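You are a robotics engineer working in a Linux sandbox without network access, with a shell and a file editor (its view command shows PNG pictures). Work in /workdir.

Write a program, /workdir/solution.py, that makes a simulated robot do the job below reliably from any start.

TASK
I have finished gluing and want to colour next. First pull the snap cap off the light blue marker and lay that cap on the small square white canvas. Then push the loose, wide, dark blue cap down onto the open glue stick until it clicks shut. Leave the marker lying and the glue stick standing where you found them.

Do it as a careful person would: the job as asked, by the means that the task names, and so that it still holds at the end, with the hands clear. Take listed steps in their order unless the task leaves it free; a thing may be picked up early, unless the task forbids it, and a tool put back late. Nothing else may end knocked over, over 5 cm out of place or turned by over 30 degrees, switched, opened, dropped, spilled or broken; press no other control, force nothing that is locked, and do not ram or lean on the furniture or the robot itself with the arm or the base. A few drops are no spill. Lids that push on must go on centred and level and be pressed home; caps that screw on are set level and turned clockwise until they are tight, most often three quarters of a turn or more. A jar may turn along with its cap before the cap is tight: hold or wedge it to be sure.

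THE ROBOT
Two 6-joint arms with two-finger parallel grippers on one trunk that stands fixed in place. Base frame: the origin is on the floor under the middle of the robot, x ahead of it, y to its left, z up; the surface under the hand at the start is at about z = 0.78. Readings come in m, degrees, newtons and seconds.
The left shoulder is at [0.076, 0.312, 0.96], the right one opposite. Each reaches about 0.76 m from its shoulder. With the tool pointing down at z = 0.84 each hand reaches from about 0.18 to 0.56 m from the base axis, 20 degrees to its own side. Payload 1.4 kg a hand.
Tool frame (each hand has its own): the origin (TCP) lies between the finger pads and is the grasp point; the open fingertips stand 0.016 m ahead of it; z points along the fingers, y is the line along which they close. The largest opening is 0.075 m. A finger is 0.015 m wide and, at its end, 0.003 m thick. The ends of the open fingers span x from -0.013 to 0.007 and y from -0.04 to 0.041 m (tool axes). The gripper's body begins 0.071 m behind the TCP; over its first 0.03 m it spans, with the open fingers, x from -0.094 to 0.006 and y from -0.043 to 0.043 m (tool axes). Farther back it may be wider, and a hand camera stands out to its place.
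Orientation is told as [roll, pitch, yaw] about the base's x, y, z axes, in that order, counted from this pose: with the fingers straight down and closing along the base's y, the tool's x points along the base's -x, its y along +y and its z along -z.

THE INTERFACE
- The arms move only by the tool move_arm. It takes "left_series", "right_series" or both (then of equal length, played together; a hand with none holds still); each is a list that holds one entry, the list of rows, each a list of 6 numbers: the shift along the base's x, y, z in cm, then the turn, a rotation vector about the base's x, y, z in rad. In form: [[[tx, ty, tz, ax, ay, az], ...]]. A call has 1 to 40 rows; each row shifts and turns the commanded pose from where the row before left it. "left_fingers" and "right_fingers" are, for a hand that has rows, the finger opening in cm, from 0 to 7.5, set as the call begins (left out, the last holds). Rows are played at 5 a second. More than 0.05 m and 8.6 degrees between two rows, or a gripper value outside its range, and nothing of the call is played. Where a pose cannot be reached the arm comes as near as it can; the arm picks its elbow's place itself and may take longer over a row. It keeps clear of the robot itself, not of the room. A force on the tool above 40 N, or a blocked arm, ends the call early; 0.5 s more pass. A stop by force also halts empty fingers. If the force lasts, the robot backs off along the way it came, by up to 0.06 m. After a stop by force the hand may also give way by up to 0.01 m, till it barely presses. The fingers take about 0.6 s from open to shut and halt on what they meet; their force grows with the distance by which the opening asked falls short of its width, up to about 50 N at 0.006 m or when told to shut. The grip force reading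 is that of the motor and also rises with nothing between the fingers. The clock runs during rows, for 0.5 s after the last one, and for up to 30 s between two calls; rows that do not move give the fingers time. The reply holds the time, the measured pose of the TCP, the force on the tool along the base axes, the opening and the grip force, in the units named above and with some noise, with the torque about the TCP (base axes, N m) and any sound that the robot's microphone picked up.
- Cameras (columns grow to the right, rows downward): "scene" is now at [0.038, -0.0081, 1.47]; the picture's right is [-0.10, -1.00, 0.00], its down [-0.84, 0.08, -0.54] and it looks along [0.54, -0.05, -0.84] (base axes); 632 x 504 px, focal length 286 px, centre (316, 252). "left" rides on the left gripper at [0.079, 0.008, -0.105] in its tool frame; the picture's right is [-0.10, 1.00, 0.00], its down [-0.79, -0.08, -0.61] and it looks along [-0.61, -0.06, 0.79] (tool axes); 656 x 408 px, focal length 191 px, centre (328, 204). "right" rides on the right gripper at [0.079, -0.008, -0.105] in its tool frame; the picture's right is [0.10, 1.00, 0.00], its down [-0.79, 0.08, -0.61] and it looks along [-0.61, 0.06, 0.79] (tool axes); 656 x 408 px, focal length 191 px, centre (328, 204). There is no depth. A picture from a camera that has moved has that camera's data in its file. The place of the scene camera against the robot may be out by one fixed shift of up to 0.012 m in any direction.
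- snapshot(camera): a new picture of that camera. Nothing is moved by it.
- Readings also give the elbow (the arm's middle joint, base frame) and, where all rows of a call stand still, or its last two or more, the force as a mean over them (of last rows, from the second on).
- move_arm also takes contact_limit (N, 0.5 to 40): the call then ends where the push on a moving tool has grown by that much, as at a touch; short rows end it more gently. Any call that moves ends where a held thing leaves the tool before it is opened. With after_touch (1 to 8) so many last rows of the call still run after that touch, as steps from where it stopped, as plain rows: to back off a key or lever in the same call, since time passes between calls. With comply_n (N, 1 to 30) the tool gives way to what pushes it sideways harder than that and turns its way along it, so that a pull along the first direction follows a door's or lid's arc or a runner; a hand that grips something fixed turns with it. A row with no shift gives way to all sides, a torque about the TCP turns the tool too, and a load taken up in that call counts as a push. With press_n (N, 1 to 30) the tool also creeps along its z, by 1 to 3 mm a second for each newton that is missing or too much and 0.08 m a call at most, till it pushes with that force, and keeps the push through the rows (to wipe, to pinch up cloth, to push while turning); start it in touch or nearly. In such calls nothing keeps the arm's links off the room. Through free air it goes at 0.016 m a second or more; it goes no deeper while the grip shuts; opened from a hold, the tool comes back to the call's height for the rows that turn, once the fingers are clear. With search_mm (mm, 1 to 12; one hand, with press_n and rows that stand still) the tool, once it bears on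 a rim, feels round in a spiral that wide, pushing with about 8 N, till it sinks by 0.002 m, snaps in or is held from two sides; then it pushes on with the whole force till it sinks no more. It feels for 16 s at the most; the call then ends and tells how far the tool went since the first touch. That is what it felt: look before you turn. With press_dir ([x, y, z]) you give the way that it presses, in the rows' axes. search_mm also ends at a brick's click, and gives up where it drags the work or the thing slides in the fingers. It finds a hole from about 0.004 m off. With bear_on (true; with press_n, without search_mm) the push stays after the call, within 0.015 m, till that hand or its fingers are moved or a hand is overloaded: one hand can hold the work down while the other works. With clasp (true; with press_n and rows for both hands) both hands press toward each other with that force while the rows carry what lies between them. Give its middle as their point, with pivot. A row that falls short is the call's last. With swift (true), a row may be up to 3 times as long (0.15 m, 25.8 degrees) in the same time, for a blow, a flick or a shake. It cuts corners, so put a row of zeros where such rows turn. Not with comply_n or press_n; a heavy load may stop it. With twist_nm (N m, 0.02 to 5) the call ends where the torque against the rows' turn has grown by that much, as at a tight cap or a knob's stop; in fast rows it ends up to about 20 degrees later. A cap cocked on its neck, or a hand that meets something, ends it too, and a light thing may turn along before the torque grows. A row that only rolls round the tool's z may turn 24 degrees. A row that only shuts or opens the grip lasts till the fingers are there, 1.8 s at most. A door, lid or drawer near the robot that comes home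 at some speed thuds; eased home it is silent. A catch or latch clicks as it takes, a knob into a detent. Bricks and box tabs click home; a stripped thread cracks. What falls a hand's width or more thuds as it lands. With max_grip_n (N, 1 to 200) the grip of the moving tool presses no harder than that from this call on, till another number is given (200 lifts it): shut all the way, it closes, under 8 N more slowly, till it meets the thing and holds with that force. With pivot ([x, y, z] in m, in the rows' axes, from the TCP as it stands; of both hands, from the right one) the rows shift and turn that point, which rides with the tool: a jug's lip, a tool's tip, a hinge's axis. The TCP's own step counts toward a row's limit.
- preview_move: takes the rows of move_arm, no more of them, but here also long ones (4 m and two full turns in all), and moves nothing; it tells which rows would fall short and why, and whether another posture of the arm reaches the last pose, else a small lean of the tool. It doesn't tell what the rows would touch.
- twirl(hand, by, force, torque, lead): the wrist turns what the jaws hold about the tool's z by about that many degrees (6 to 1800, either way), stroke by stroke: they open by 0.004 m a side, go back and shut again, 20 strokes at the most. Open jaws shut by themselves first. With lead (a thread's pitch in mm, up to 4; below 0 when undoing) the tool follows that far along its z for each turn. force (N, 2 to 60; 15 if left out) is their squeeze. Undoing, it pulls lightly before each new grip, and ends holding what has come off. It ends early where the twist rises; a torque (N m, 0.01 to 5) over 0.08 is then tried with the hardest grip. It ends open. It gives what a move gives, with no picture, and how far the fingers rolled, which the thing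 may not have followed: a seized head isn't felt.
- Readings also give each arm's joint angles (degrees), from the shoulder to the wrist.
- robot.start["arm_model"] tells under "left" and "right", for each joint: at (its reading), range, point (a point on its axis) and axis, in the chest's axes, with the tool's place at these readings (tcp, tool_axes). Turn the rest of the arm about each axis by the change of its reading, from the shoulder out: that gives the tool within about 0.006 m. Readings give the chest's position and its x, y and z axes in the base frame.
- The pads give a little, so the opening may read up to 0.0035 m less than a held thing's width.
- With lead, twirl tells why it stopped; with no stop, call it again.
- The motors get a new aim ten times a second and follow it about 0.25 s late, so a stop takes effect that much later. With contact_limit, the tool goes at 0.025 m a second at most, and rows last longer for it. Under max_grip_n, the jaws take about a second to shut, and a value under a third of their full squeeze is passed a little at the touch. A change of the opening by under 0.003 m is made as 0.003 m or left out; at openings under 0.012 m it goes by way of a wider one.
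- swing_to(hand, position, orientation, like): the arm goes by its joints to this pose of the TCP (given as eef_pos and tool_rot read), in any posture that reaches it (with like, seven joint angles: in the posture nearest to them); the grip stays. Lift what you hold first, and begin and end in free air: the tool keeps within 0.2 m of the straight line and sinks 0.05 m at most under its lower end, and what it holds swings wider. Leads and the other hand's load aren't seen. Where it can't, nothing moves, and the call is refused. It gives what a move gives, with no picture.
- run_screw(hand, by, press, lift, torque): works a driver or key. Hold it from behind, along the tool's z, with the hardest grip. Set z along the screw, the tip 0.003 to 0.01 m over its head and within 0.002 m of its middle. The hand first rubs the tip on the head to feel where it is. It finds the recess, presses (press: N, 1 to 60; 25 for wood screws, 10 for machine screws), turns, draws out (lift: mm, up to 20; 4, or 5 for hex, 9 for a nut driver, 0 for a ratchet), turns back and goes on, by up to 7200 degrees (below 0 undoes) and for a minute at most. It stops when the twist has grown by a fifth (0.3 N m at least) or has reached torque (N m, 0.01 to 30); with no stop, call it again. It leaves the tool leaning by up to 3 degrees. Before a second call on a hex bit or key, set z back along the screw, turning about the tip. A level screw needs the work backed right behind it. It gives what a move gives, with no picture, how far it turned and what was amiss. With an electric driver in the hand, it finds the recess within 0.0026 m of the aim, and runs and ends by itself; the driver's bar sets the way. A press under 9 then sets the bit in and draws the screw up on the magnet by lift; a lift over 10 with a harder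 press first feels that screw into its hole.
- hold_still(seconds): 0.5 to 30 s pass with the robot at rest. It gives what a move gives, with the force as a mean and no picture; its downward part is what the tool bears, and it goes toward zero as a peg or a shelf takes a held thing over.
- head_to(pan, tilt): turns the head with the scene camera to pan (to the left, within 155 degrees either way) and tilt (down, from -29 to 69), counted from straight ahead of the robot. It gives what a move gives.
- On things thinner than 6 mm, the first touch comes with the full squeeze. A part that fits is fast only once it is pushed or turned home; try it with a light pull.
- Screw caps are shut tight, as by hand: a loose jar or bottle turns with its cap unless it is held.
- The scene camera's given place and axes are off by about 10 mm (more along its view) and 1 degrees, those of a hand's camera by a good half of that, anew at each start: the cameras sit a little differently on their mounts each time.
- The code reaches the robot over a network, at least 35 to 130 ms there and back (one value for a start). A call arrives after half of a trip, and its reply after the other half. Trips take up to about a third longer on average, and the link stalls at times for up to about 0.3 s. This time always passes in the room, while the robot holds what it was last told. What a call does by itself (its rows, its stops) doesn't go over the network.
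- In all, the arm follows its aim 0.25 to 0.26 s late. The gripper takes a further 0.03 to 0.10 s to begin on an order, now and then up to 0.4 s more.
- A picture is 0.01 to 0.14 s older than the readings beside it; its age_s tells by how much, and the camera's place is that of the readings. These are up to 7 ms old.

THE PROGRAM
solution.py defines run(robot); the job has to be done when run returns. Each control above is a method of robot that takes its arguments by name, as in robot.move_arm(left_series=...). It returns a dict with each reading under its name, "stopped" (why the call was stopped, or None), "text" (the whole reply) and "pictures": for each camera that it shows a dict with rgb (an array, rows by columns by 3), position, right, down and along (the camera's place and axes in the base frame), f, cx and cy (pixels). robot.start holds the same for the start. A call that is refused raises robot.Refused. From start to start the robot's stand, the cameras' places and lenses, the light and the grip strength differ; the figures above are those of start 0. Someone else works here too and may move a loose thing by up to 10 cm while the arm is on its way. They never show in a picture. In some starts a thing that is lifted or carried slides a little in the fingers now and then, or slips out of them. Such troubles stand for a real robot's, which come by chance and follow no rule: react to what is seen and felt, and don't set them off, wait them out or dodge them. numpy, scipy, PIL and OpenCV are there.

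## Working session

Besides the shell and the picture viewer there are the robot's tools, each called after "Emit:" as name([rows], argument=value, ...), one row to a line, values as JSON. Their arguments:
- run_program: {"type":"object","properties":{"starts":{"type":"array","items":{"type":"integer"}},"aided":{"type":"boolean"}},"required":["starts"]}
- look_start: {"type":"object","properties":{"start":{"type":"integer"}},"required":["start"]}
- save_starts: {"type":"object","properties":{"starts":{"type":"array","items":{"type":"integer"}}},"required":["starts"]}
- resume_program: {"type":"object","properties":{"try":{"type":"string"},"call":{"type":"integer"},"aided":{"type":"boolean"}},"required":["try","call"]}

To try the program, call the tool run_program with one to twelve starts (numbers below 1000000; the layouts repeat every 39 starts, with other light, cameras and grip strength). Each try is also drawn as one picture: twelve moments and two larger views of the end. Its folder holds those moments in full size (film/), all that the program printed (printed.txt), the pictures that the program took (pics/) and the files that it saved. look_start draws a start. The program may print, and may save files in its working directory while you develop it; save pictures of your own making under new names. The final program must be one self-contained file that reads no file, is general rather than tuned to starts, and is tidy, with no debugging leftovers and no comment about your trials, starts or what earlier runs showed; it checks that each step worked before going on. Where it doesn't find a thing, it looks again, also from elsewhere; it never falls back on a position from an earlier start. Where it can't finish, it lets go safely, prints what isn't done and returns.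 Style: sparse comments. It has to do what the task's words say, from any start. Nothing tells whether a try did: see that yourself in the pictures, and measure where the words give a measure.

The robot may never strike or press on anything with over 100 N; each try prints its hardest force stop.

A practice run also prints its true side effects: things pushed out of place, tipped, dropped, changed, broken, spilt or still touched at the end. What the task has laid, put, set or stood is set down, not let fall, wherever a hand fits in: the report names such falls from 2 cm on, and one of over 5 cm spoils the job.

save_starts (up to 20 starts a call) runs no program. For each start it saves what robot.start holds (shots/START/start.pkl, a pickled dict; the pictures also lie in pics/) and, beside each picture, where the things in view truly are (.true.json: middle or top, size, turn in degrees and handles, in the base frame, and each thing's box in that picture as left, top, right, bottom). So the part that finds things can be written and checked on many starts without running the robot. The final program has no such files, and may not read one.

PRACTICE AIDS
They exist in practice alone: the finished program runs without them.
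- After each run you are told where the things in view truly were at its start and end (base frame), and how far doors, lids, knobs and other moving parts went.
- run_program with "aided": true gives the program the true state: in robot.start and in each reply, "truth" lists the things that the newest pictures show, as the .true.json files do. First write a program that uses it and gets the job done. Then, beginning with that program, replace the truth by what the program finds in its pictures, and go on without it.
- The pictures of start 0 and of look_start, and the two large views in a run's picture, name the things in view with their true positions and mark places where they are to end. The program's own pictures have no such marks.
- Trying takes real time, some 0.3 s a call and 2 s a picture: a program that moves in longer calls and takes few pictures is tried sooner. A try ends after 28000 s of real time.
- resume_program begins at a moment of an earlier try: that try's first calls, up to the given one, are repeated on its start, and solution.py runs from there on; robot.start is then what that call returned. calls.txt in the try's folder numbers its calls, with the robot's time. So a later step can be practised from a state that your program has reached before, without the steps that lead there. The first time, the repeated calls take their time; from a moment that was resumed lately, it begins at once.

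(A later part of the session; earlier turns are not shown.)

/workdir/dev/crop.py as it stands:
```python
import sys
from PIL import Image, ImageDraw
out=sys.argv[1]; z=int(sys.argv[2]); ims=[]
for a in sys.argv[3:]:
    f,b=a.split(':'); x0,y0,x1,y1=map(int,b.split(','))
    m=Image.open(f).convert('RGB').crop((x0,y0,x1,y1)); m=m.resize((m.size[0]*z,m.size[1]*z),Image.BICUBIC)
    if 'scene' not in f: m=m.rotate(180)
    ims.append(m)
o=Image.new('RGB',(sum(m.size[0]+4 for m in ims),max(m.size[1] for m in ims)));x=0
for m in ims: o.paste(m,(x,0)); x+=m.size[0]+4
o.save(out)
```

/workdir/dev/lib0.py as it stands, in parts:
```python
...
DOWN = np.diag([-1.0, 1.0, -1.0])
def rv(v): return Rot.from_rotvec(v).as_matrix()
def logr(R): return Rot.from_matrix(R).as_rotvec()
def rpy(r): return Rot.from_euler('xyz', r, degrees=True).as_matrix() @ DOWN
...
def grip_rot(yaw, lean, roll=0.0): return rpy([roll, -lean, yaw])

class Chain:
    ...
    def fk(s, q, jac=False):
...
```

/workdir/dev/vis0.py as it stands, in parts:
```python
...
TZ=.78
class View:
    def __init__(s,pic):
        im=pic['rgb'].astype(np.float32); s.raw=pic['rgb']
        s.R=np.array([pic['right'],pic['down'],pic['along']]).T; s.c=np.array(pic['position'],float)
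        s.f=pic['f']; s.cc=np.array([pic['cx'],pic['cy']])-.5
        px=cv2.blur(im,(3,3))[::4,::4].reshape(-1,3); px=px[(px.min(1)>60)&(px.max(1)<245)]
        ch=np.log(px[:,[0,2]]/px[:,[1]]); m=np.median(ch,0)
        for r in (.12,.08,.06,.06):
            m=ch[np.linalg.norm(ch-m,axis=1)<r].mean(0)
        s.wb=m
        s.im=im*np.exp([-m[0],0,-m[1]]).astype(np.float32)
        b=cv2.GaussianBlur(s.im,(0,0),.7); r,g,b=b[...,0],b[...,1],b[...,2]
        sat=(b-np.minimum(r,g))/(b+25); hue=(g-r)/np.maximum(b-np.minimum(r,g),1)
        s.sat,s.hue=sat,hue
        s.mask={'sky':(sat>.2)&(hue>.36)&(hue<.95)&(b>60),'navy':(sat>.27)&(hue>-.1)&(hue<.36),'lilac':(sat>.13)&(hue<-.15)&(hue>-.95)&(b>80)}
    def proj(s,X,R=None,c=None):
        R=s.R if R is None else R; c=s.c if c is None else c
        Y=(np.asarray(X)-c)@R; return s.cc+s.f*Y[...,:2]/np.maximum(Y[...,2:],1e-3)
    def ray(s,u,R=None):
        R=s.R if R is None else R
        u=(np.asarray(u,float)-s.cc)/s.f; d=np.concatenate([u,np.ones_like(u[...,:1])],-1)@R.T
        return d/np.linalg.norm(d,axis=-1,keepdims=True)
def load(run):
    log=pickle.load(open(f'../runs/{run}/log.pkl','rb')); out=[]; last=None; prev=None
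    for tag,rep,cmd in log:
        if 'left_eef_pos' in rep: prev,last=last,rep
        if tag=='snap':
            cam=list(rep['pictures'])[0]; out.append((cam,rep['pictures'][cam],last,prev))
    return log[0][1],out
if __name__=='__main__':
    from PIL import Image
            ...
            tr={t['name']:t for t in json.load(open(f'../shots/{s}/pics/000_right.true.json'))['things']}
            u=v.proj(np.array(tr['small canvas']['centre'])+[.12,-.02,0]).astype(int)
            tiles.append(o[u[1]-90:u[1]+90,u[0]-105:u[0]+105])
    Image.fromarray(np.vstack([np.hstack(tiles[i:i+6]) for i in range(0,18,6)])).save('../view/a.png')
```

View /workdir/view/a.png

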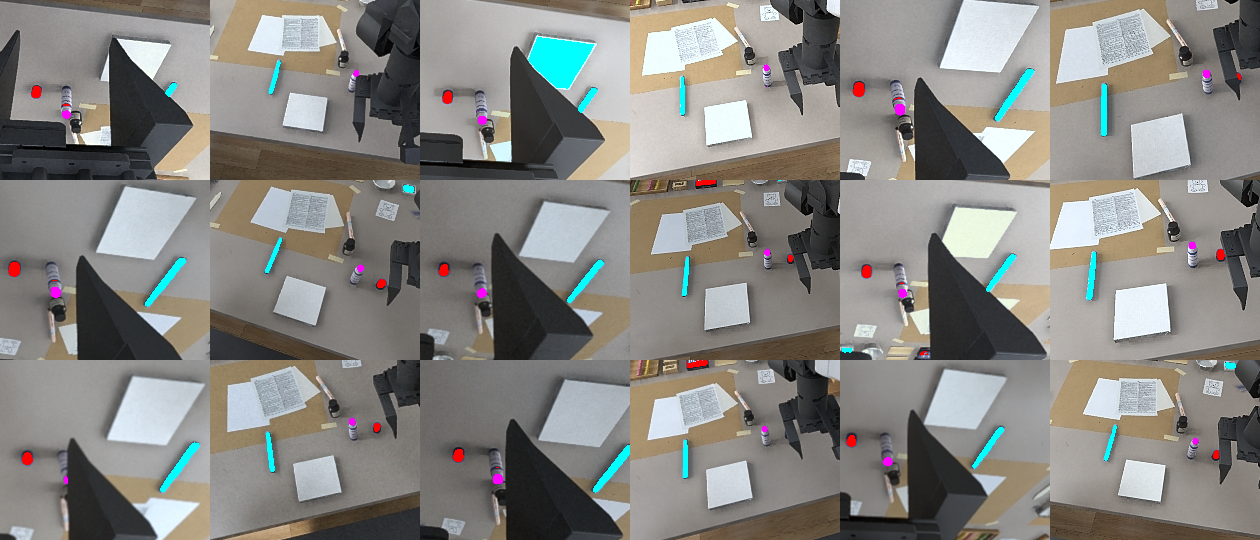

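```bash
cd /workdir/dev; python3 - <<'E'
s=open('vis0.py').read()
s=s.replace("        b=cv2.GaussianBlur(s.im","        k=np.clip((im.min(2,keepdims=True)-200)/40,0,1); s.im=s.im*(1-k)+k*s.im.mean(2,keepdims=True)\n        b=cv2.GaussianBlur(s.im")
s=s[:s.index("if __name__")]
s+='''
BLUE=np.array([-1,0,1.]); LILAC=np.array([.3,-1,.7]); LUM=np.array([.4,.4,.2]); DARK=-np.array([.5,.5,0]); ANY=np.zeros(3)
def rod(p,a,eye,z0,z1,r,w,n):
    z=z0+(z1-z0)*(np.arange(n)+.5)/n; e=eye-p; e=e-a*(e@a); d=np.linalg.norm(e); e=e/d; t=np.cross(a,e); k=min(r/d,.99); out=[]
    for sg in (1,-1):
        o=k*e+sg*np.sqrt(1-k*k)*t
        out+=[np.r_[p+a*zz+r*o,a,o,w] for zz in z]
    return out
def arc(p,a,eye,z,r,near,up,w,n):
    e=eye-p; e=e-a*(e@a); d=np.linalg.norm(e); e=e/d; t=np.cross(a,e); h=np.arccos(min(r/d,.99))
    an=np.linspace(-h,h,n)*.8 if near else np.pi+np.linspace(h-np.pi,np.pi-h,n)*.85
    return [np.r_[p+a*z+r*(np.cos(x)*e+np.sin(x)*t),-np.sin(x)*e+np.cos(x)*t,a*up,w] for x in an]
SH=dict(gr=9.5,g0=76,g1=87,br=13,b0=55,b1=63,f1=10,fr=13,cr=13.5,ch=26,cw=63,cn=62.5,mr=7.2,m0=-71,m1=77.5)
Z=np.array([0,0,1.])
def stick(p,eye,S):
    S={k:v/1000 for k,v in S.items()}; a=Z
    return (rod(p,a,eye,S['g0']+.001,S['g1']-.001,S['gr'],LILAC,4)+arc(p,a,eye,S['g1'],S['gr'],0,1,LILAC,8)+arc(p,a,eye,S['g0'],S['gr'],1,-1,LILAC,6)
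      +rod(p,a,eye,S['b0']+.001,S['b1']-.001,S['br'],DARK,3)+arc(p,a,eye,S['b1'],S['br'],1,1,DARK,7)+arc(p,a,eye,S['b0'],S['br'],1,-1,DARK,7)
      +rod(p,a,eye,.001,S['f1']-.001,S['fr'],DARK,3)+arc(p,a,eye,S['f1'],S['br'],1,1,DARK,7)+arc(p,a,eye,0,S['fr'],1,-1,BLUE,7))
def lid(p,eye,S):
    r,h=S['cr']/1000,S['ch']/1000
    return rod(p,Z,eye,.001,h-.001,r,BLUE,7)+arc(p,Z,eye,h,r,0,1,BLUE,10)+arc(p,Z,eye,0,r,1,-1,BLUE,10)
def marker(p,eye,S):
    a=np.array([1.,0,0]); r=S['mr']/1000; out=rod(p,a,eye,S['m0']/1000+.004,S['m1']/1000-.004,r,BLUE,14)
    for z,up in ((S['m0']/1000,-1),(S['m1']/1000,1)):
        out+=arc(p,a,eye,z,r*.9,((eye-p)@a-z)*up<0,up,BLUE,7)[2:5]
    return out
def canvas(p,eye,S):
    out=[]
    for k in range(4):
        o=np.array([np.cos(k*np.pi/2),np.sin(k*np.pi/2),0]); t=np.cross(Z,o); near=(eye-p)@o>.0635
        h=S['cn' if near else 'cw']/1000
        out+=[np.r_[p+o*h+t*x+Z*.016,t,o,LUM if near else ANY] for x in np.linspace(-.055,.055,14)]
    return out
def measure(v,E,R,c,reach,block=None):
    X,T,O,W=E[:,:3],E[:,3:6],E[:,6:9],E[:,9:12]
    u=v.proj(X,R,c); t=v.proj(X+T*1e-4,R,c)-u; t/=np.linalg.norm(t,axis=1)[:,None]+1e-12
    n=np.c_[t[:,1],-t[:,0]]; n*=np.where((n*(v.proj(X+O*1e-4,R,c)-u)).sum(1)<0,-1,1)[:,None]
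    s=np.arange(-reach-2,reach+2.01,.5)
    P=u[:,None,None]+n[:,None,None]*s[None,:,None,None]+t[:,None,None]*np.array([-1,0,1.])[None,None,:,None]
    P=P.astype(np.float32).reshape(len(u),-1,2)
    prof=cv2.remap(v.im,P[...,0],P[...,1],cv2.INTER_LINEAR).reshape(len(u),len(s),3,3).mean(2)
    g=-ndi.gaussian_filter1d(prof,1.5,axis=1,order=1,mode='nearest')*2
    g=np.where(W.any(1)[:,None],np.einsum('nsk,nk->ns',g,W),np.abs(g@LUM))
    sc=g*np.exp(-.5*(s/(reach*.8))**2); sc[:,1:-1]*=(g[:,1:-1]>=g[:,:-2])&(g[:,1:-1]>=g[:,2:])
    i=sc[:,4:-4].argmax(1)+4; k=np.arange(len(u)); a,b,d=g[k,i-1],g[k,i],g[k,i+1]
    off=s[i]+.25*np.clip((a-d)/np.minimum(a-2*b+d,-1e-6),-1,1)
    H,Wd=v.im.shape[:2]; m=u+n*off[:,None]
    ok=(sc[k,i]>0)&(b>3.5)&((X-c)@R[:,2]>.02)&(m[:,0]>3)&(m[:,0]<Wd-4)&(m[:,1]>3)&(m[:,1]<H-4)
    if block is not None:
        q=np.clip(m.round().astype(int),0,[Wd-1,H-1]); ok&=~block[q[:,1],q[:,0]]
    return m,n,ok
def handmask(v):
    d=((v.im.max(2)<95)&(v.sat<.15)).astype(np.uint8); d=cv2.morphologyEx(d,cv2.MORPH_OPEN,np.ones((3,3)))
    n,l=cv2.connectedComponents(d); ids=np.unique(l[330:400,300:360]); m=np.isin(l,ids[ids>0])
    m[:165]=0
    return cv2.dilate(m.astype(np.uint8),np.ones((9,9)))>0
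'''
open('vis0.py','w').write(s)
E
cat > gt.py <<'E'
from vis0 import *
import itertools,sys
from PIL import Image
def scene_of(st):
    T={t['name']:np.array(t['centre']) for t in st['truth']}; cv=T['small canvas']*[1,1,0]+[0,0,TZ]
    return [(canvas,cv),(marker,cv+[.126,.13,.007]),(stick,cv+[.12,-.14,0]),(lid,cv+[.13,-.22,0])]
def edges(objs,eye,S): return np.array(sum((f(p,eye,S) for f,p in objs),[]))
def init(v,objs):
    c=[]
    for name,X in (('sky',objs[1][1]),('lilac',objs[2][1]+[0,0,.082]),('navy',objs[3][1]+[0,0,.013])):
        n,l,stt,ce=cv2.connectedComponentsWithStats(v.mask[name].astype(np.uint8)); u=v.proj(X); d=np.linalg.norm(X-v.c)
        k=[i for i in range(1,n) if np.linalg.norm(ce[i]-u)<45 and stt[i,4]>.4*(v.f*.02/d)**2]
        if k: i=max(k,key=lambda i:stt[i,4]); c.append(((X-v.c)/d,v.ray(ce[i])))
    if len(c)<2: return None
    a,b=np.array([x[0] for x in c]),np.array([x[1] for x in c])
    return Rot.align_vectors(a,b)[0].as_matrix()@v.R
def fit(v,objs,S,R,c,block,sched=(12,8,6,4,3,2,2)):
    for reach in sched:
        E=edges(objs,c,S); m,n,ok=measure(v,E,R,c,reach,block)
        def res(x):
            R2,c2=rv(x[3:])@R,c+x[:3]
            return np.r_[((v.proj(E[ok,:3],R2,c2)-m[ok])*n[ok]).sum(1),(c2-v.c)/.03,logr(R2@v.R.T)/.2]
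        o=least_squares(res,np.zeros(6),loss='cauchy',f_scale=reach/4,x_scale=.01); R,c=rv(o.x[3:])@R,c+o.x[:3]
    r=res(o.x)[:-6]
    return R,c,m,n,ok,r,np.linalg.inv(o.jac.T@o.jac)
if __name__=='__main__':
    data=[]
    for run in ('004_start0','004_start3','004_start5'):
        st,sn=load(run); objs=scene_of(st)
        for cam,pic,rep,prev in sn:
            if cam=='scene' or rep[cam+'_eef_pos'][0]<.215: continue
            v=View(pic); R=init(v,objs)
            if R is None: continue
            bl=handmask(v); R,c,m,n,ok,r,C=fit(v,objs,SH,R,v.c,bl)
            if (np.abs(r)<.8).sum()>110: data.append(dict(run=run,cam=cam,v=v,R=R,c=c,bl=bl,objs=objs,rep=rep,prev=prev,st=st))
    print(len(data))
    S=dict(SH); keys=[k for k in S]
    for it in range(5):
        A=[];b=[]
        for d in data:
            v=d['v']; d['R'],d['c'],m,n,ok,r,d['C']=fit(v,d['objs'],S,d['R'],d['c'],d['bl'],(3,2)); d['r']=r
            f=lambda S,x=np.zeros(6):((v.proj(edges(d['objs'],d['c'],S)[ok,:3],rv(x[3:])@d['R'],d['c']+x[:3])-m[ok])*n[ok]).sum(1)
            r=f(S); w=1/np.sqrt(1+(r/.5)**2)
            Js=np.array([(f({**S,k:S[k]+.1})-r)/.1 for k in keys]).T*w[:,None]; Jp=np.array([(f(S,e*1e-4)-r) for e in np.eye(6)]).T*w[:,None]
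            Q=np.linalg.qr(Jp)[0]; A.append(Js-Q@(Q.T@Js)); b.append(r*w-Q@(Q.T@(r*w)))
        dx=np.linalg.lstsq(np.vstack(A),-np.concatenate(b),rcond=None)[0]
        S={k:round(float(S[k]+1.3*x),2) for k,x in zip(keys,dx)}; print(S,np.median(np.abs(np.concatenate(b))))
    tiles=[]
    for d in data[::len(data)//6][:6]:
        v=d['v']; o=cv2.resize(v.raw,None,fx=2,fy=2,interpolation=cv2.INTER_CUBIC); u=v.proj(edges(d['objs'],d['c'],S)[:,:3],d['R'],d['c'])
        for x in u: cv2.circle(o,tuple(np.round((x*2+.5)*8).astype(int)),6,(255,0,0),-1,cv2.LINE_AA,3)
        tiles.append(o[60:480,330:990])
    Image.fromarray(np.vstack([np.hstack(tiles[i:i+2]) for i in (0,2,4)])).save('../view/a.png')
    pickle.dump([dict(run=d['run'],cam=d['cam'],R=d['R'],c=d['c'],R0=d['v'].R,c0=d['v'].c,C=d['C'],rep={k:x for k,x in d['rep'].items() if k not in('pictures','truth')},prev={k:x for k,x in d['prev'].items() if k not in('pictures','truth')},st={k:x for k,x in d['st'].items() if k!='pictures'}) for d in data],open('gt.pkl','wb'))
E
time python3 gt.py
```

```text
64
{'gr': 8.95, 'g0': 77.43, 'g1': 85.05, 'br': 12.58, 'b0': 59.07, 'b1': 67.14, 'f1': 9.93, 'fr': 12.65, 'cr': 12.93, 'ch': 22.82, 'cw': 62.59, 'cn': 63.44, 'mr': 7.11, 'm0': -70.58, 'm1': 75.76} 0.26933988913551593
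{'gr': 9.0, 'g0': 77.37, 'g1': 85.28, 'br': 12.71, 'b0': 58.42, 'b1': 66.62, 'f1': 10.11, 'fr': 12.51, 'cr': 12.92, 'ch': 23.47, 'cw': 62.62, 'cn': 63.47, 'mr': 7.11, 'm0': -69.82, 'm1': 75.95} 0.1856835201551502
{'gr': 9.0, 'g0': 77.36, 'g1': 85.3, 'br': 12.77, 'b0': 58.56, 'b1': 66.67, 'f1': 10.16, 'fr': 12.44, 'cr': 12.92, 'ch': 23.54, 'cw': 62.63, 'cn': 63.46, 'mr': 7.11, 'm0': -69.38, 'm1': 75.97} 0.16491444299708435
{'gr': 9.0, 'g0': 77.37, 'g1': 85.31, 'br': 12.79, 'b0': 58.58, 'b1': 66.69, 'f1': 10.19, 'fr': 12.41, 'cr': 12.92, 'ch': 23.55, 'cw': 62.65, 'cn': 63.45, 'mr': 7.12, 'm0': -69.13, 'm1': 75.97} 0.16391896558664018
{'gr': 9.0, 'g0': 77.38, 'g1': 85.31, 'br': 12.8, 'b0': 58.59, 'b1': 66.7, 'f1': 10.2, 'fr': 12.39, 'cr': 12.92, 'ch': 23.55, 'cw': 62.65, 'cn': 63.44, 'mr': 7.12, 'm0': -69.0, 'm1': 75.97} 0.16348660789410757
real	0m38.973s
user	0m39.150s
sys	0m0.636s
```

View /workdir/view/a.png

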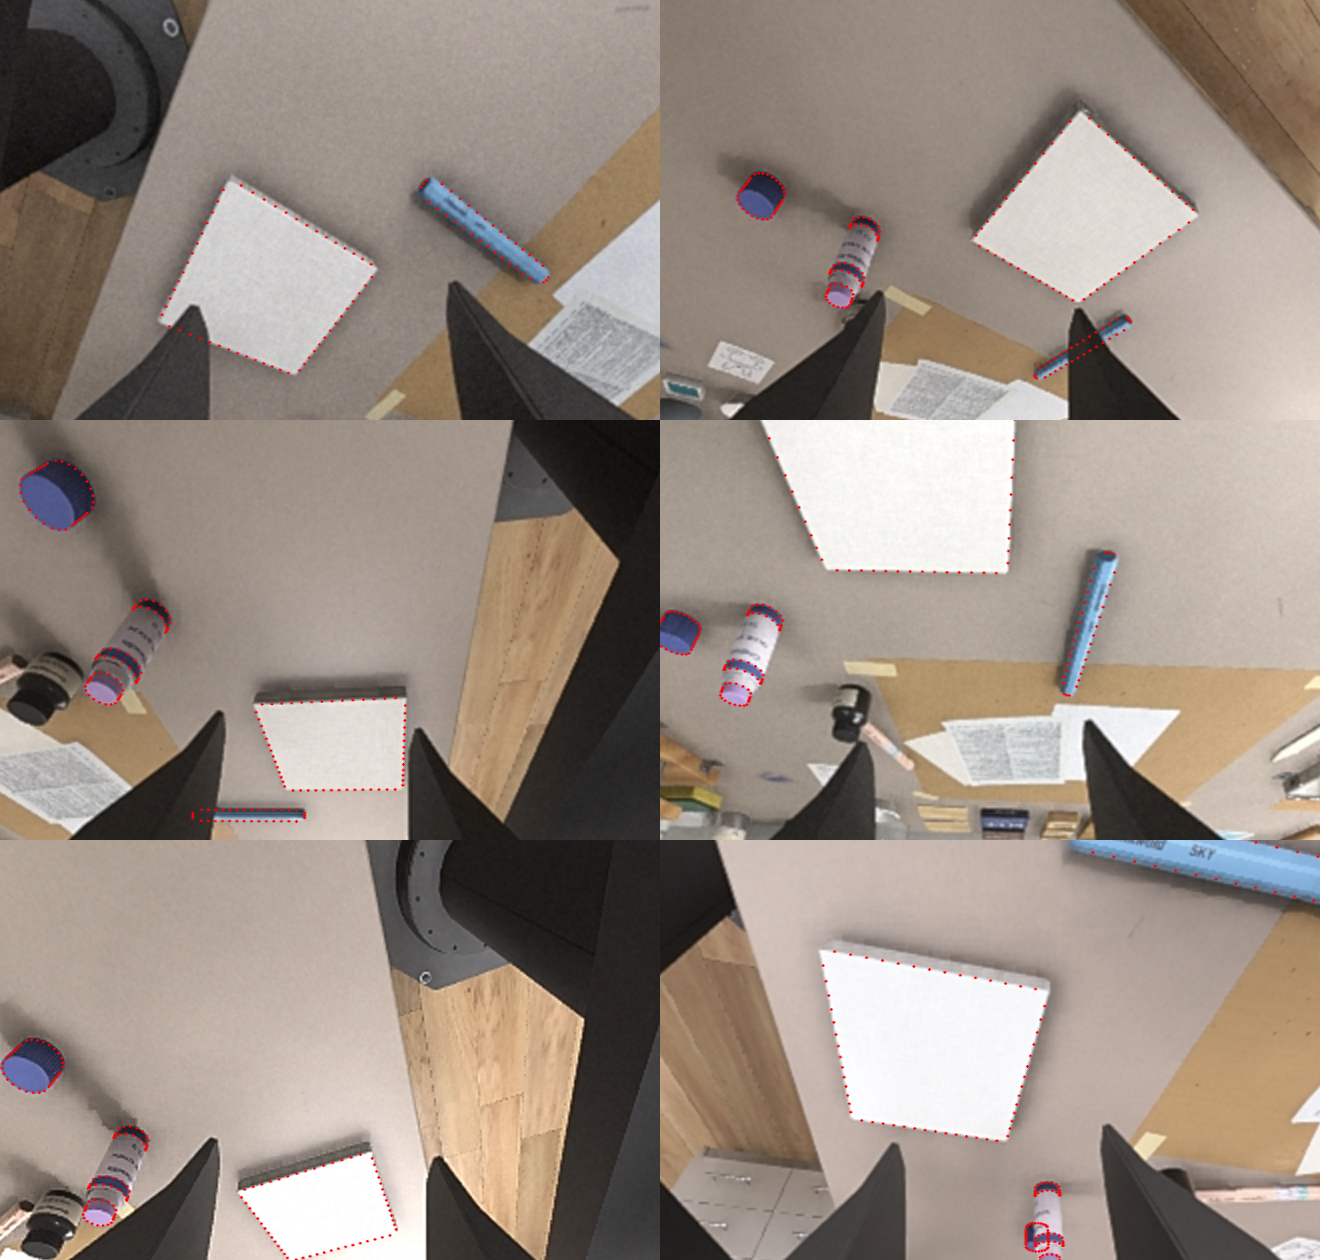

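```bash
cd /workdir/dev; sed -i 's/^SH=.*/SH=dict(gr=9.0,g0=77.4,g1=85.3,br=12.8,b0=58.6,b1=66.7,f1=10.2,fr=12.4,cr=12.9,ch=23.5,cw=62.65,cn=63.4,mr=7.1,m0=-69,m1=76)/' vis0.py
sed -i 's/    if len(c)<2: return None/    if len(c)<2: return v.R if R0 is None else R0/; s/def init(v,objs):/def init(v,objs,R0=None):/; s/>110: data/>75: data/; s/for it in range(5)/for it in range(1)/' gt.py; python3 gt.py
cat > an.py <<'E'
from vis0 import *
D=pickle.load(open('gt.pkl','rb'))
for run in sorted({d['run'] for d in D}):
  for cam in ('left','right'):
    ds=[d for d in D if d['run']==run and d['cam']==cam]; ch=Chain(ds[0]['st'],cam)
    for d in ds:
        d['q']=np.radians(d['rep'][cam+'_joint angles'])[ch.use]; d['dq']=d['q']-np.radians(d['prev'][cam+'_joint angles'])[ch.use]
        d['L']=np.linalg.cholesky(np.linalg.inv(d['C']*.4**2+np.diag([.0007]*3+[.003]*3)**2)).T
    def err(x,d):
        p0,T0=ch.fk(d['q']); p1,T1=ch.fk(d['q']+x[:6]); dR=T1@T0.T
        c=p1+dR@(d['c0']-p0)+T1@x[6:9]; R=rv(T1@x[9:12])@dR@d['R0']
        return np.r_[c-d['c'],logr(R@d['R'].T)]
    o=least_squares(lambda x:np.r_[np.concatenate([d['L']@err(x,d) for d in ds]),x[:6]/.05,x[6:9]/.005,x[9:]/.008],np.zeros(12),loss='soft_l1',x_scale=.01)
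    E=np.array([err(o.x,d) for d in ds])*([1000]*3+[57.3]*3)
    E0=np.array([err(o.x*0,d) for d in ds])*([1000]*3+[57.3]*3)
    print(run,cam,len(ds),'dq',np.degrees(o.x[:6]),'mount',o.x[6:9]*1000,np.degrees(o.x[9:]))
    print('    raw',np.median(E0,0),'res med',np.median(np.abs(E),0)*1.48)
    if run=='004_start0' and cam=='right':
        for d,e in zip(ds,E): print('      ',e,np.sqrt(np.diag(d['C']))[[0,3]]*[400,23],np.degrees(d['q']).round(),np.sign(d['dq']).astype(int))
E
python3 an.py
```

```text
123
{'gr': 9.04, 'g0': 77.26, 'g1': 85.27, 'br': 12.8, 'b0': 58.46, 'b1': 66.72, 'f1': 10.13, 'fr': 12.41, 'cr': 12.92, 'ch': 23.54, 'cw': 62.62, 'cn': 63.54, 'mr': 7.12, 'm0': -69.01, 'm1': 76.04} 0.1687133065201481
004_start0 left 21 dq [ 1.1  -0.88  1.77 -2.61  1.41 -1.82] mount [-18.09  -3.05  15.12] [-0.48  0.03  0.07]
    raw [-13.32  16.23  12.28  -1.42   2.72   2.35] res med [1.63 1.62 1.95 0.18 0.31 0.29]
004_start0 right 19 dq [-0.65  0.85 -0.23  1.09 -0.48 -2.22] mount [ 0.14  1.91 -9.38] [ 0.12 -0.01 -0.07]
    raw [-1.46  7.05 -6.41  1.28 -0.79 -1.52] res med [0.98 0.88 1.23 0.16 0.14 0.14]
       [-2.77  2.92 -0.26  0.17 -0.19  0.06] [1.06 0.07] [ 59.  10. 103.  48.  88.  -5.] [ 1  1 -1 -1  1  1]
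       [ 1.59 -0.6   0.83 -0.02  0.08 -0.28] [0.99 0.08] [54. 24. 77. 63. 99. 25.] [-1  1 -1  1  1  1]
       [ 1.11 -1.55  1.92  0.03  0.07 -0.2 ] [0.92 0.06] [ 51.  -2. 114.  46. 104.  46.] [-1 -1  1 -1  1  1]
       [ 0.39 -0.44 -1.91 -0.11  0.19  0.05] [0.55 0.1 ] [ 30.  31.  72.  65.  80. -42.] [-1  1 -1  1 -1 -1]
       [-1.28  0.73 -0.27 -0.14  0.02  0.09] [0.57 0.05] [49. 47. 51. 78. 91. -4.] [ 1  1 -1  1  1  1]
       [-0.01  0.28 -0.13  0.2  -0.05 -0.22] [0.77 0.06] [49. 20. 92. 49. 86.  5.] [-1 -1  1 -1 -1  1]
       [-1.4   1.66  1.09  0.12 -0.11  0.08] [0.97 0.06] [ 56.   7. 102.  48.  88.   8.] [ 1 -1  1 -1  1  1]
       [ 0.31 -0.69 -1.33  0.   -0.1  -0.05] [0.76 0.07] [ 48.  23.  88.  58.  90. -11.] [-1  1 -1  1  1 -1]
       [ 0.37  0.32 -0.11  0.05  0.08  0.09] [0.65 0.09] [ 38.  16.  91.  60.  68. -40.] [-1 -1  1  1 -1 -1]
       [-0.36 -0.09  0.71 -0.13  0.03  0.02] [0.89 0.06] [ 49.   8. 108.  48. 108.  34.] [ 1 -1  1 -1  1  1]
       [ 0.87 -0.33  0.27  0.17 -0.13 -0.02] [0.89 0.06] [ 44.   0. 118.  30.  84.  -6.] [-1 -1  1 -1 -1 -1]
       [ 0.89 -1.48 -0.14  0.04  0.05 -0.17] [0.6  0.07] [37. 25. 80. 53. 83. -1.] [-1  1 -1  1 -1  1]
       [-1.76  1.58  0.28 -0.05 -0.13  0.2 ] [0.82 0.08] [ 47.  14.  97.  53.  86. -28.] [ 1 -1  1 -1  1 -1]
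       [ 0.66 -0.46  1.53  0.29  0.51  0.14] [0.89 0.07] [56. 33. 63. 75. 88. 33.] [ 1  1 -1  1  1  1]
       [-0.41 -0.74 -1.54  0.06 -0.03 -0.09] [0.6  0.09] [ 32.  25.  77.  60.  82. -43.] [-1 -1  1 -1 -1 -1]
       [-0.21 -0.38 -1.15  0.   -0.22  0.06] [0.89 0.09] [ 27.  10. 105.  44.  66. -37.] [-1 -1  1 -1 -1 -1]
       [ 0.92 -1.91  1.03 -0.01  0.2   0.29] [0.9  0.08] [ 50.   3. 101.  65.  99.  46.] [ 1 -1 -1  1  1  1]
       [ 0.14  0.46 -1.15 -0.34  0.19  0.03] [0.47 0.11] [ 24.  31.  77.  58.  70. -46.] [-1  1 -1 -1 -1 -1]
       [ 0.03  0.22  0.34 -0.25  0.01 -0.1 ] [0.61 0.11] [ 25.  13.  99.  43.  66. -46.] [-1  1  1 -1 -1 -1]
004_start3 left 22 dq [ 0.45 -1.11  1.71 -2.46 -0.54 -0.21] mount [-4.34 -0.35  5.38] [-0.89 -0.08  0.01]
    raw [-3.02  7.12  7.41  0.64  2.13  0.37] res med [1.76 1.91 3.44 0.24 0.27 0.36]
004_start3 right 21 dq [ 0.14 -1.8   2.94 -3.65 -1.19  0.55] mount [-4.63  3.72  3.81] [ 0.57  0.57 -0.04]
    raw [ 3.1  -7.7   7.37 -1.83  1.43  0.2 ] res med [1.3  2.46 2.38 0.25 0.32 0.23]
004_start5 left 20 dq [ 0.61  0.95 -0.82  0.96  1.66  0.47] mount [-4.96 -4.28 -4.84] [0.32 0.17 0.04]
    raw [ 0.92  6.52 -6.28 -1.75 -0.83 -0.08] res med [0.64 0.98 0.99 0.21 0.14 0.24]
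004_start5 right 20 dq [-1.    1.99 -1.73  2.93 -0.59 -2.77] mount [-4.28 -3.84 -6.22] [-0.04  0.95  0.02]
    raw [-9.29  6.79 -5.36  2.35 -2.89 -1.73] res med [2.83 2.87 1.89 0.19 0.28 0.19]
```

```bash
cd /workdir/dev; cat > an.py <<'E'
from vis0 import *
D=pickle.load(open('gt.pkl','rb'))
def run_model(name,show=False):
 tot=[]
 for run in sorted({d['run'] for d in D}):
  for cam in ('left','right'):
    ds=[d for d in D if d['run']==run and d['cam']==cam]; ch=Chain(ds[0]['st'],cam)
    for d in ds:
        d['q']=np.radians(d['rep'][cam+'_joint angles'])[ch.use]; d['dq']=d['q']-np.radians(d['prev'][cam+'_joint angles'])[ch.use]
        d['L']=np.linalg.cholesky(np.linalg.inv(d['C']*.4**2+np.diag([.0005]*3+[.002]*3)**2)).T
        p,T,J,P=ch.fk(d['q'],True); A=J[3:].T
        ms=[(1,(P[1]+P[2])/2,1.2),(2,(P[2]+P[3])/2,1.),(3,P[4],.4),(5,p-T[:,2]*.1,.9)]
        d['tau']=np.array([sum(A[j]@np.cross(c-P[j],[0,0,-9.8*m]) for k,c,m in ms if k>=j) for j in range(6)])
        d['fk']=(p,T)
    def err(x,d):
        dq=x[:6]+x[12:18]*np.tanh(d['dq']/.02)+x[18:24]*d['tau']+x[24:30]*(d['q']-ch.at)
        p0,T0=d['fk']; p1,T1=ch.fk(d['q']+dq); dR=T1@T0.T
        c=p1+dR@(d['c0']-p0)+T1@x[6:9]+x[30:33]; R=rv(T1@x[9:12])@dR@d['R0']
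        return np.r_[c-d['c'],logr(R@d['R'].T)]
    sig=np.r_[[.05]*6,[.006]*3,[.008]*3,[.01*('b' in name)]*6,[.01*('f' in name)]*6,[.02*('s' in name)]*6,[.005*('t' in name)]*3]; use=sig>0
    def full(y): x=np.zeros(33); x[use]=y*sig[use]; return x
    o=least_squares(lambda y:np.r_[np.concatenate([d['L']@err(full(y),d) for d in ds]),y],np.zeros(use.sum()),loss='soft_l1',max_nfev=15); x=full(o.x)
    E=np.array([err(x,d) for d in ds])*([1000]*3+[57.3]*3); tot.append(o.cost)
    if show: print(run[-1],cam[0],'dq',np.degrees(x[:6]).round(1),'m',(x[6:9]*1000).round(1),'b',np.degrees(x[12:18]),'f',np.degrees(x[19:23]),'t',(x[30:]*1000).round(1),'res',np.median(np.abs(E),0)*1.48)
 print(name,np.array(tot),sum(tot))
for n in ('','b','bf','bs','bt','bft'): run_model(n,n in('b','bf'))
E
python3 an.py
```

```text
 [158.14  61.22 204.42 158.06  62.8  150.98] 795.6189619569094
0 l dq [ 1.1 -0.8  1.8 -2.6  1.3 -1.8] m [-17.9  -2.6  14.6] b [-0.14  0.09 -0.1  -0.02 -0.19 -0.08] f [0. 0. 0. 0.] t [0. 0. 0.] res [1.81 1.62 1.87 0.24 0.34 0.23]
0 r dq [-0.7  1.1 -0.4  0.9 -0.5 -2.2] m [  1.    2.  -10.6] b [-0.19 -0.05  0.   -0.01  0.01 -0.12] f [0. 0. 0. 0.] t [0. 0. 0.] res [0.55 0.64 1.49 0.1  0.16 0.09]
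3 l dq [ 0.4 -1.1  1.7 -2.5 -0.5 -0.3] m [-4.5 -0.4  4.9] b [-0.12 -0.04 -0.08 -0.02 -0.15 -0.06] f [0. 0. 0. 0.] t [0. 0. 0.] res [2.15 1.85 3.17 0.26 0.22 0.28]
3 r dq [ 0.2 -1.7  2.5 -3.1 -1.2  0.5] m [-4.4  3.7  4.5] b [-0.07  0.28  0.05 -0.02 -0.06 -0.08] f [0. 0. 0. 0.] t [0. 0. 0.] res [0.99 2.65 2.01 0.25 0.22 0.16]
5 l dq [ 0.5  1.1 -1.   1.   1.6  0.4] m [-4.6 -4.7 -5.3] b [-0.16 -0.05 -0.02 -0.07 -0.06 -0.07] f [0. 0. 0. 0.] t [0. 0. 0.] res [0.68 0.8  0.89 0.16 0.15 0.11]
5 r dq [-0.9  2.2 -1.9  3.  -0.6 -2.6] m [-3.8 -4.2 -6.6] b [-0.18 -0.1   0.08 -0.04 -0.09 -0.09] f [0. 0. 0. 0.] t [0. 0. 0.] res [2.19 2.43 2.13 0.12 0.31 0.21]
b [136.36  38.14 194.55 136.42  45.61 120.6 ] 671.689698347493
0 l dq [ 1.1 -1.6  4.2 -2.6  1.3 -1.8] m [-17.8  -2.5  15.2] b [-0.14 -0.   -0.04 -0.01 -0.12 -0.09] f [ 0.13 -0.52  0.26  0.64] t [0. 0. 0.] res [1.53 1.68 1.07 0.2  0.31 0.22]
0 r dq [-0.7  1.6  0.4  0.8 -0.5 -2.2] m [  1.2   1.9 -10.7] b [-0.19  0.01  0.    0.01  0.02 -0.13] f [-0.06 -0.16  0.2   0.28] t [0. 0. 0.] res [0.59 0.69 1.3  0.1  0.15 0.08]
3 l dq [ 0.4 -1.8  4.8 -2.3 -0.5 -0.2] m [-3.5 -0.2  7.2] b [-0.11 -0.09 -0.07 -0.04 -0.14 -0.05] f [ 0.11 -0.75  0.99  0.39] t [0. 0. 0.] res [2.02 1.86 2.04 0.23 0.33 0.3 ]
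3 r dq [ 0.1 -3.6  3.9 -3.1 -1.4  0.5] m [-4.   3.1  6.4] b [-0.06  0.08  0.04 -0.1  -0.04 -0.09] f [ 0.23 -0.31 -0.01  0.86] t [0. 0. 0.] res [0.74 2.06 1.51 0.33 0.17 0.17]
5 l dq [ 0.5  1.4 -1.2  1.   1.7  0.4] m [-4.  -4.6 -4.6] b [-0.16 -0.   -0.   -0.02 -0.05 -0.08] f [-0.03  0.    0.4   0.48] t [0. 0. 0.] res [0.79 0.73 0.98 0.12 0.12 0.11]
5 r dq [-0.9  2.9 -5.3  3.3 -0.7 -2.7] m [-3.8 -4.  -5.7] b [-0.18  0.02  0.08 -0.   -0.1  -0.08] f [-0.08  0.65  0.01 -0.53] t [0. 0. 0.] res [2.19 2.37 1.85 0.18 0.42 0.18]
bf [122.22  34.75 181.1  112.71  40.59 110.33] 601.701040434381
bs [122.47  35.23 176.26 103.24  36.85 103.49] 577.5379188676083
bt [ 65.53  31.92 137.01  62.82  37.66  86.98] 421.91607057791737
bft [ 71.26  30.83 133.11  59.5   32.83  81.78] 409.3184264855012
```

```bash
cd /workdir/dev; sed -i "s/\[.005\*('t' in name)\]/[.03*('t' in name)]/; s/^for n in .*/for n in ('bt','bft','bst'): run_model(n,n in('bt',))/" an.py; python3 an.py
```

```text
0 l dq [ 0.2  0.8 -0.7 -2.1  1.6 -2.6] m [-17.2  -0.6  19. ] b [-0.2  -0.03 -0.03 -0.01 -0.07 -0.12] f [0. 0. 0. 0.] t [-12.1  -3.8   0.8] res [1.07 0.64 0.86 0.13 0.3  0.24]
0 r dq [-0.5  0.6  0.1  1.1 -0.5 -2. ] m [  2.    2.6 -11. ] b [-0.18 -0.03 -0.03 -0.04 -0.03 -0.11] f [0. 0. 0. 0.] t [ 3.9  0.9 -1.1] res [0.57 0.47 1.22 0.12 0.13 0.08]
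3 l dq [-0.5  0.5 -0.  -2.4 -0.6 -1. ] m [-5.3  2.   7.1] b [-0.18 -0.06 -0.03 -0.01 -0.04 -0.02] f [0. 0. 0. 0.] t [-11.8  -2.2   1.9] res [1.49 0.94 1.79 0.18 0.21 0.21]
3 r dq [-0.9  0.3  0.3 -3.1 -1.  -0.4] m [-6.1  0.5  6.4] b [-0.12  0.09  0.   -0.06 -0.06 -0.04] f [0. 0. 0. 0.] t [-15.5   0.8   2.7] res [0.58 1.38 1.09 0.15 0.1  0.14]
5 l dq [ 0.4  0.6 -0.3  0.9  1.7  0.3] m [-3.8 -4.7 -5.2] b [-0.16 -0.01 -0.01 -0.05 -0.05 -0.06] f [0. 0. 0. 0.] t [ 2.7 -2.   0.2] res [0.58 0.56 1.24 0.15 0.19 0.13]
5 r dq [-0.7  0.4 -0.5  3.4 -0.7 -2.5] m [-1.2 -2.3 -5.6] b [-0.15  0.05  0.05 -0.06 -0.11 -0.07] f [0. 0. 0. 0.] t [ 9.5  3.5 -3.4] res [1.39 1.04 1.5  0.17 0.3  0.19]
bt [ 62.95  31.64 135.39  60.6   37.46  85.56] 413.60455862283425
bft [ 61.39  30.55 131.09  57.51  32.44  80.19] 393.17548874005934
bst [ 59.24  29.79 129.47  54.54  31.57  77.53] 382.1325190774056
```

```bash
cd /workdir/dev; cat > an2.py <<'E'
from vis0 import *
D=pickle.load(open('gt.pkl','rb'))
G={}
for d in D:
    cam=d['cam']; ch=Chain(d['st'],cam)
    q=np.radians(d['rep'][cam+'_joint angles'])[ch.use]; dq=q-np.radians(d['prev'][cam+'_joint angles'])[ch.use]
    p,T,J,P=ch.fk(q,True); A=J[3:].T; c=d['c']; I=np.eye(3)
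    tw=lambda a,o:np.r_[np.cross(a,c-o),a]; tr=lambda a:np.r_[a,0,0,0]
    ms=[(1,(P[1]+P[2])/2,1.2),(2,(P[2]+P[3])/2,1.),(3,P[4],.4),(5,p-T[:,2]*.1,.9)]
    tau=np.array([sum(A[j]@np.cross(x-P[j],[0,0,-9.8*m]) for k,x,m in ms if k>=j) for j in range(6)])
    Jq=np.array([tw(A[j],P[j]) for j in range(6)])
    B=dict(q=Jq*.04,m=np.array([tr(a) for a in T.T])*.012,r=np.array([tw(a,c) for a in T.T])*.008,b=Jq*np.tanh(dq/.02)[:,None]*.002,t=np.array([tr(a) for a in I])*.012,
      f=Jq*tau[:,None]*.003,P=np.array([tw(A[j],p) for j in (3,4,5)])*.04,T=np.array([tw(a,p) for a in T.T])*.04,W=np.array([tw(a,p) for a in I])*.04,B=np.array([tw(a,P[0]) for a in I])*.01,
      l=np.array([tr((P[j+1]-P[j])/np.linalg.norm(P[j+1]-P[j])) for j in (1,2,3)])*.005,s=Jq*(q-ch.at)[:,None]*.01)
    L=np.linalg.cholesky(np.linalg.inv(d['C']*.4**2+np.diag([.0005]*3+[.002]*3)**2)).T
    G.setdefault((d['run'],cam),[]).append((B,L,np.r_[d['c']-d['c0'],logr(d['R']@d['R0'].T)]))
def model(name,show=False):
    tot=[];ev=0
    for key,g in G.items():
        A=np.vstack([L@np.vstack([B[k] for k in name]).T for B,L,y in g]); b=np.concatenate([L@y for B,L,y in g]); w=np.ones(len(b))
        for _ in range(10):
            H=A.T@(A*w[:,None])+np.eye(A.shape[1]); x=np.linalg.solve(H,A.T@(w*b)); r=A@x-b; w=1/(1+(r/2)**2)
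        tot.append(2*np.log1p((r/2)**2).sum()+.5*x@x); ev+=tot[-1]+.5*np.linalg.slogdet(H)[1]
        E=np.array([np.vstack([B[k] for k in name]).T@x-y for B,L,y in g])*([1000]*3+[57.3]*3)
        if show: print(key[0][-1],key[1][0],x.round(1),'res',np.median(np.abs(E),0)*1.48)
    print(name,np.array(tot).round(),round(ev))
for n in ('qmrb','qmrbt','qmrbP','qmrbT','qmrbW','qmrbl','qmrbtf','qmrbts','qmrbtB','qmrbtP','qmrbtl','qmrbtT','qmrbPf','qmrbPl','qmrbtPTWBlsf'): model(n)
E
python3 an2.py
```

```text
qmrb [140.  43. 177. 143.  51. 120.] 957
qmrbt [ 69.  36. 118.  70.  42.  82.] 747
qmrbP [112.  39. 147. 102.  46. 113.] 872
qmrbT [139.  43. 176. 142.  51. 118.] 972
qmrbW [108.  41. 151. 117.  41. 118.] 904
qmrbl [116.  41. 153. 117.  48. 103.] 891
qmrbtf [ 69.  35. 116.  67.  39.  78.] 752
qmrbts [ 66.  34. 113.  63.  36.  74.] 762
qmrbtB [ 58.  26. 108.  60.  33.  76.] 708
qmrbtP [ 65.  35. 115.  63.  40.  74.] 749
qmrbtl [ 68.  35. 118.  67.  38.  74.] 756
qmrbtT [ 69.  35. 118.  69.  41.  79.] 764
qmrbPf [108.  38. 143.  96.  43. 109.] 867
qmrbPl [ 96.  38. 131.  94.  45. 101.] 847
qmrbtPTWBlsf [47. 20. 96. 45. 23. 61.] 790
```

```bash
cd /workdir/dev
cat > tips.py <<'E'
from vis0 import *
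from PIL import Image
def tips(v):
    g=v.im.max(2); x0,x1,y0,y1=220,440,140,260
    sub=cv2.resize(g[y0:y1,x0:x1],None,fx=4,fy=4,interpolation=cv2.INTER_CUBIC)
    dark=np.percentile(sub[-80:],25); lit=np.median(sub[:120])
    m=cv2.morphologyEx((sub<(dark+lit)/2).astype(np.uint8),cv2.MORPH_OPEN,np.ones((5,5)))
    n,l,st,_=cv2.connectedComponentsWithStats(m); out=[]
    for half in (slice(0,440),slice(440,880)):
        ids=l[-30:,half].ravel(); k=np.bincount(ids[ids>0]).argmax(); ys,xs=np.nonzero(l[:,half]==k)
        top=ys.min(); out.append(((xs[ys<top+8].mean()+half.start+.5)/4-.5+x0,(top)/4-.5+y0))
    return np.array(out)
if __name__=='__main__':
  res={'left':[],'right':[]}; tiles=[]
  for s in range(39):
    st=pickle.load(open(f'../shots/{s}/start.pkl','rb'))
    for h in res:
        v=View(st['pictures'][h]); u=tips(v); T=rpy(st[h+'_tool_rot']); p=np.array(st[h+'_eef_pos'])
        d=v.ray(u)@T; c=T.T@(v.c-p)
        k=np.linalg.lstsq(np.c_[-d[0],d[1]],[0,.078,0],rcond=None)[0]; a,b=c+k[0]*d[0],c+k[1]*d[1]
        res[h].append(np.r_[(a+b)/2*1000,np.linalg.norm(b-a-[0,.078,0])*1000,u.ravel()])
        if h=='right' and s<12:
            x,y=u[0].astype(int); t=cv2.resize(v.raw[y-8:y+24,x-12:x+12],None,fx=4,fy=4,interpolation=cv2.INTER_CUBIC); cv2.circle(t,(int((u[0,0]-x+12.5)*4),int((u[0,1]-y+8.5)*4)),2,(255,0,0),-1); tiles.append(t)
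  for h in res:
    r=np.array(res[h]); print(h,np.median(r,0),r.mean(0)[:4],r.std(0),r.min(0),r.max(0),sep='\n')
  Image.fromarray(np.hstack(tiles)).save('../view/a.png')
E
python3 tips.py; cd ..; python3 dev/crop.py view/b.png 3 runs/003_start1/pics/034_left.png:180,165,520,340 runs/003_start1/pics/035_scene.png:300,130,410,290
```

```text
left
[  6.14   0.6   15.33   0.34 275.73 189.   381.81 179.25]
[ 5.98  0.48 14.18  0.36]
[5.72 3.46 6.35 0.28 5.65 5.07 5.66 5.49]
[ -2.94  -8.5   -6.01   0.   261.23 175.25 369.16 163.75]
[ 23.17   8.6   23.76   1.11 288.64 196.25 392.1  189.25]
right
[  5.81  -0.5   13.98   0.59 273.52 178.75 380.75 188.  ]
[ 7.02 -0.31 12.97  2.62]
[ 8.95  3.72  9.01  6.47  5.63  4.96  7.26 12.1 ]
[-11.53  -9.68  -9.22   0.   262.69 169.75 366.31 139.5 ]
[ 36.3    7.25  35.95  31.23 284.75 195.5  402.45 202.75]
```

View /workdir/view/a.png

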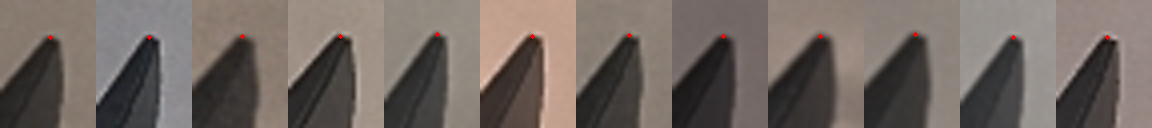

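View /workdir/view/b.png

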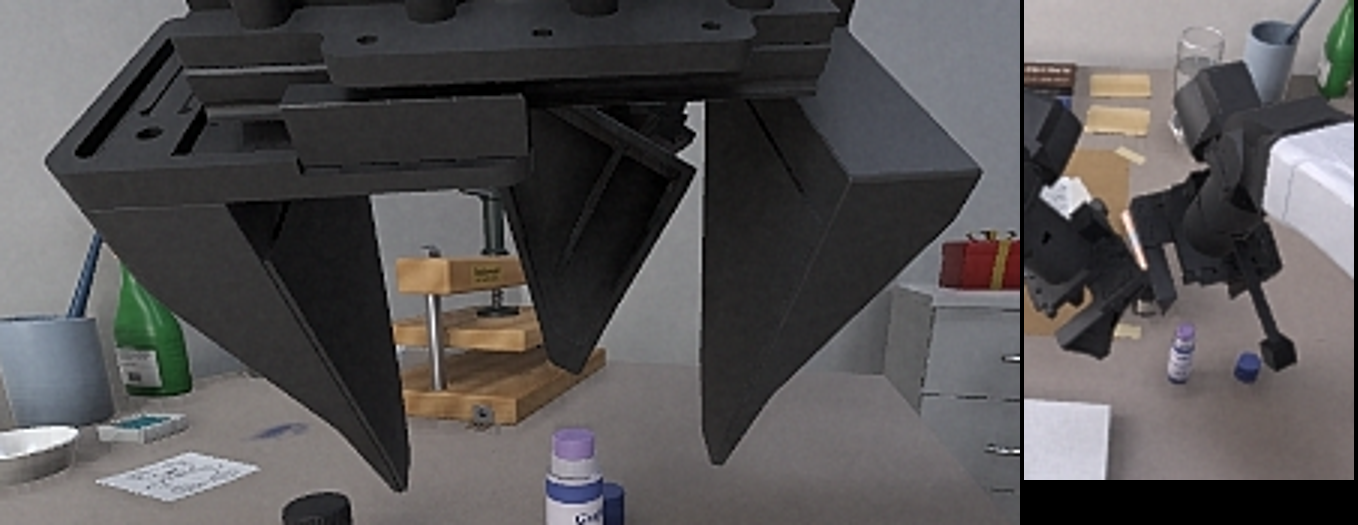

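```bash
cd /workdir/dev; python3 - <<'E'
from tips import *
for run in ('004_start0','004_start3','004_start5'):
    st,sn=load(run)
    for h in ('left','right'):
        o=[(rep[h+'_gripper_width'],View(pic),rep) for cam,pic,rep,prev in sn if cam==h]
        cs=np.array([rpy(r[h+'_tool_rot']).T@(v.c-r[h+'_eef_pos']) for w,v,r in o])*1000
        a,b=o[-3],o[-2]; ua,ub=tips(a[1]),tips(b[1]); sa,sb=np.linalg.norm(ua[0]-ua[1]),np.linalg.norm(ub[0]-ub[1])
        print(run,h,a[0],b[0],sa,sb,'extra mm',1000*(sb*(a[0]-b[0])/(sa-sb)-b[0]),'cam in tool',cs.mean(0),cs.std(0))
E
```

```text
004_start0 left 0.0749 0.03 131.34469731476676 56.19849292917288 extra mm 3.5787063784634907 cam in tool [  78.92    7.24 -104.69] [0.3  0.26 0.14]
004_start0 right 0.0749 0.0304 100.23636558282534 43.294078534717215 extra mm 3.4340202803449897 cam in tool [  79.98   -8.1  -105.86] [0.39 0.63 0.23]
004_start3 left 0.0751 0.0297 114.523226849725 48.195924919101635 extra mm 3.2893562324592085 cam in tool [  78.86    8.28 -104.74] [0.3  0.28 0.21]
004_start3 right 0.0751 0.0305 113.33592742067472 48.99822707572132 extra mm 3.466413407074563 cam in tool [  78.36   -8.68 -105.32] [0.47 0.46 0.2 ]
004_start5 left 0.0751 0.0299 107.40685808000242 45.77581650673152 extra mm 3.671830903497337 cam in tool [  78.85    7.65 -104.67] [0.24 0.32 0.16]
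004_start5 right 0.0751 0.0303 103.65775934445817 44.44485660164174 extra mm 3.326616556897456 cam in tool [  79.39   -8.43 -105.39] [0.37 0.24 0.25]
```

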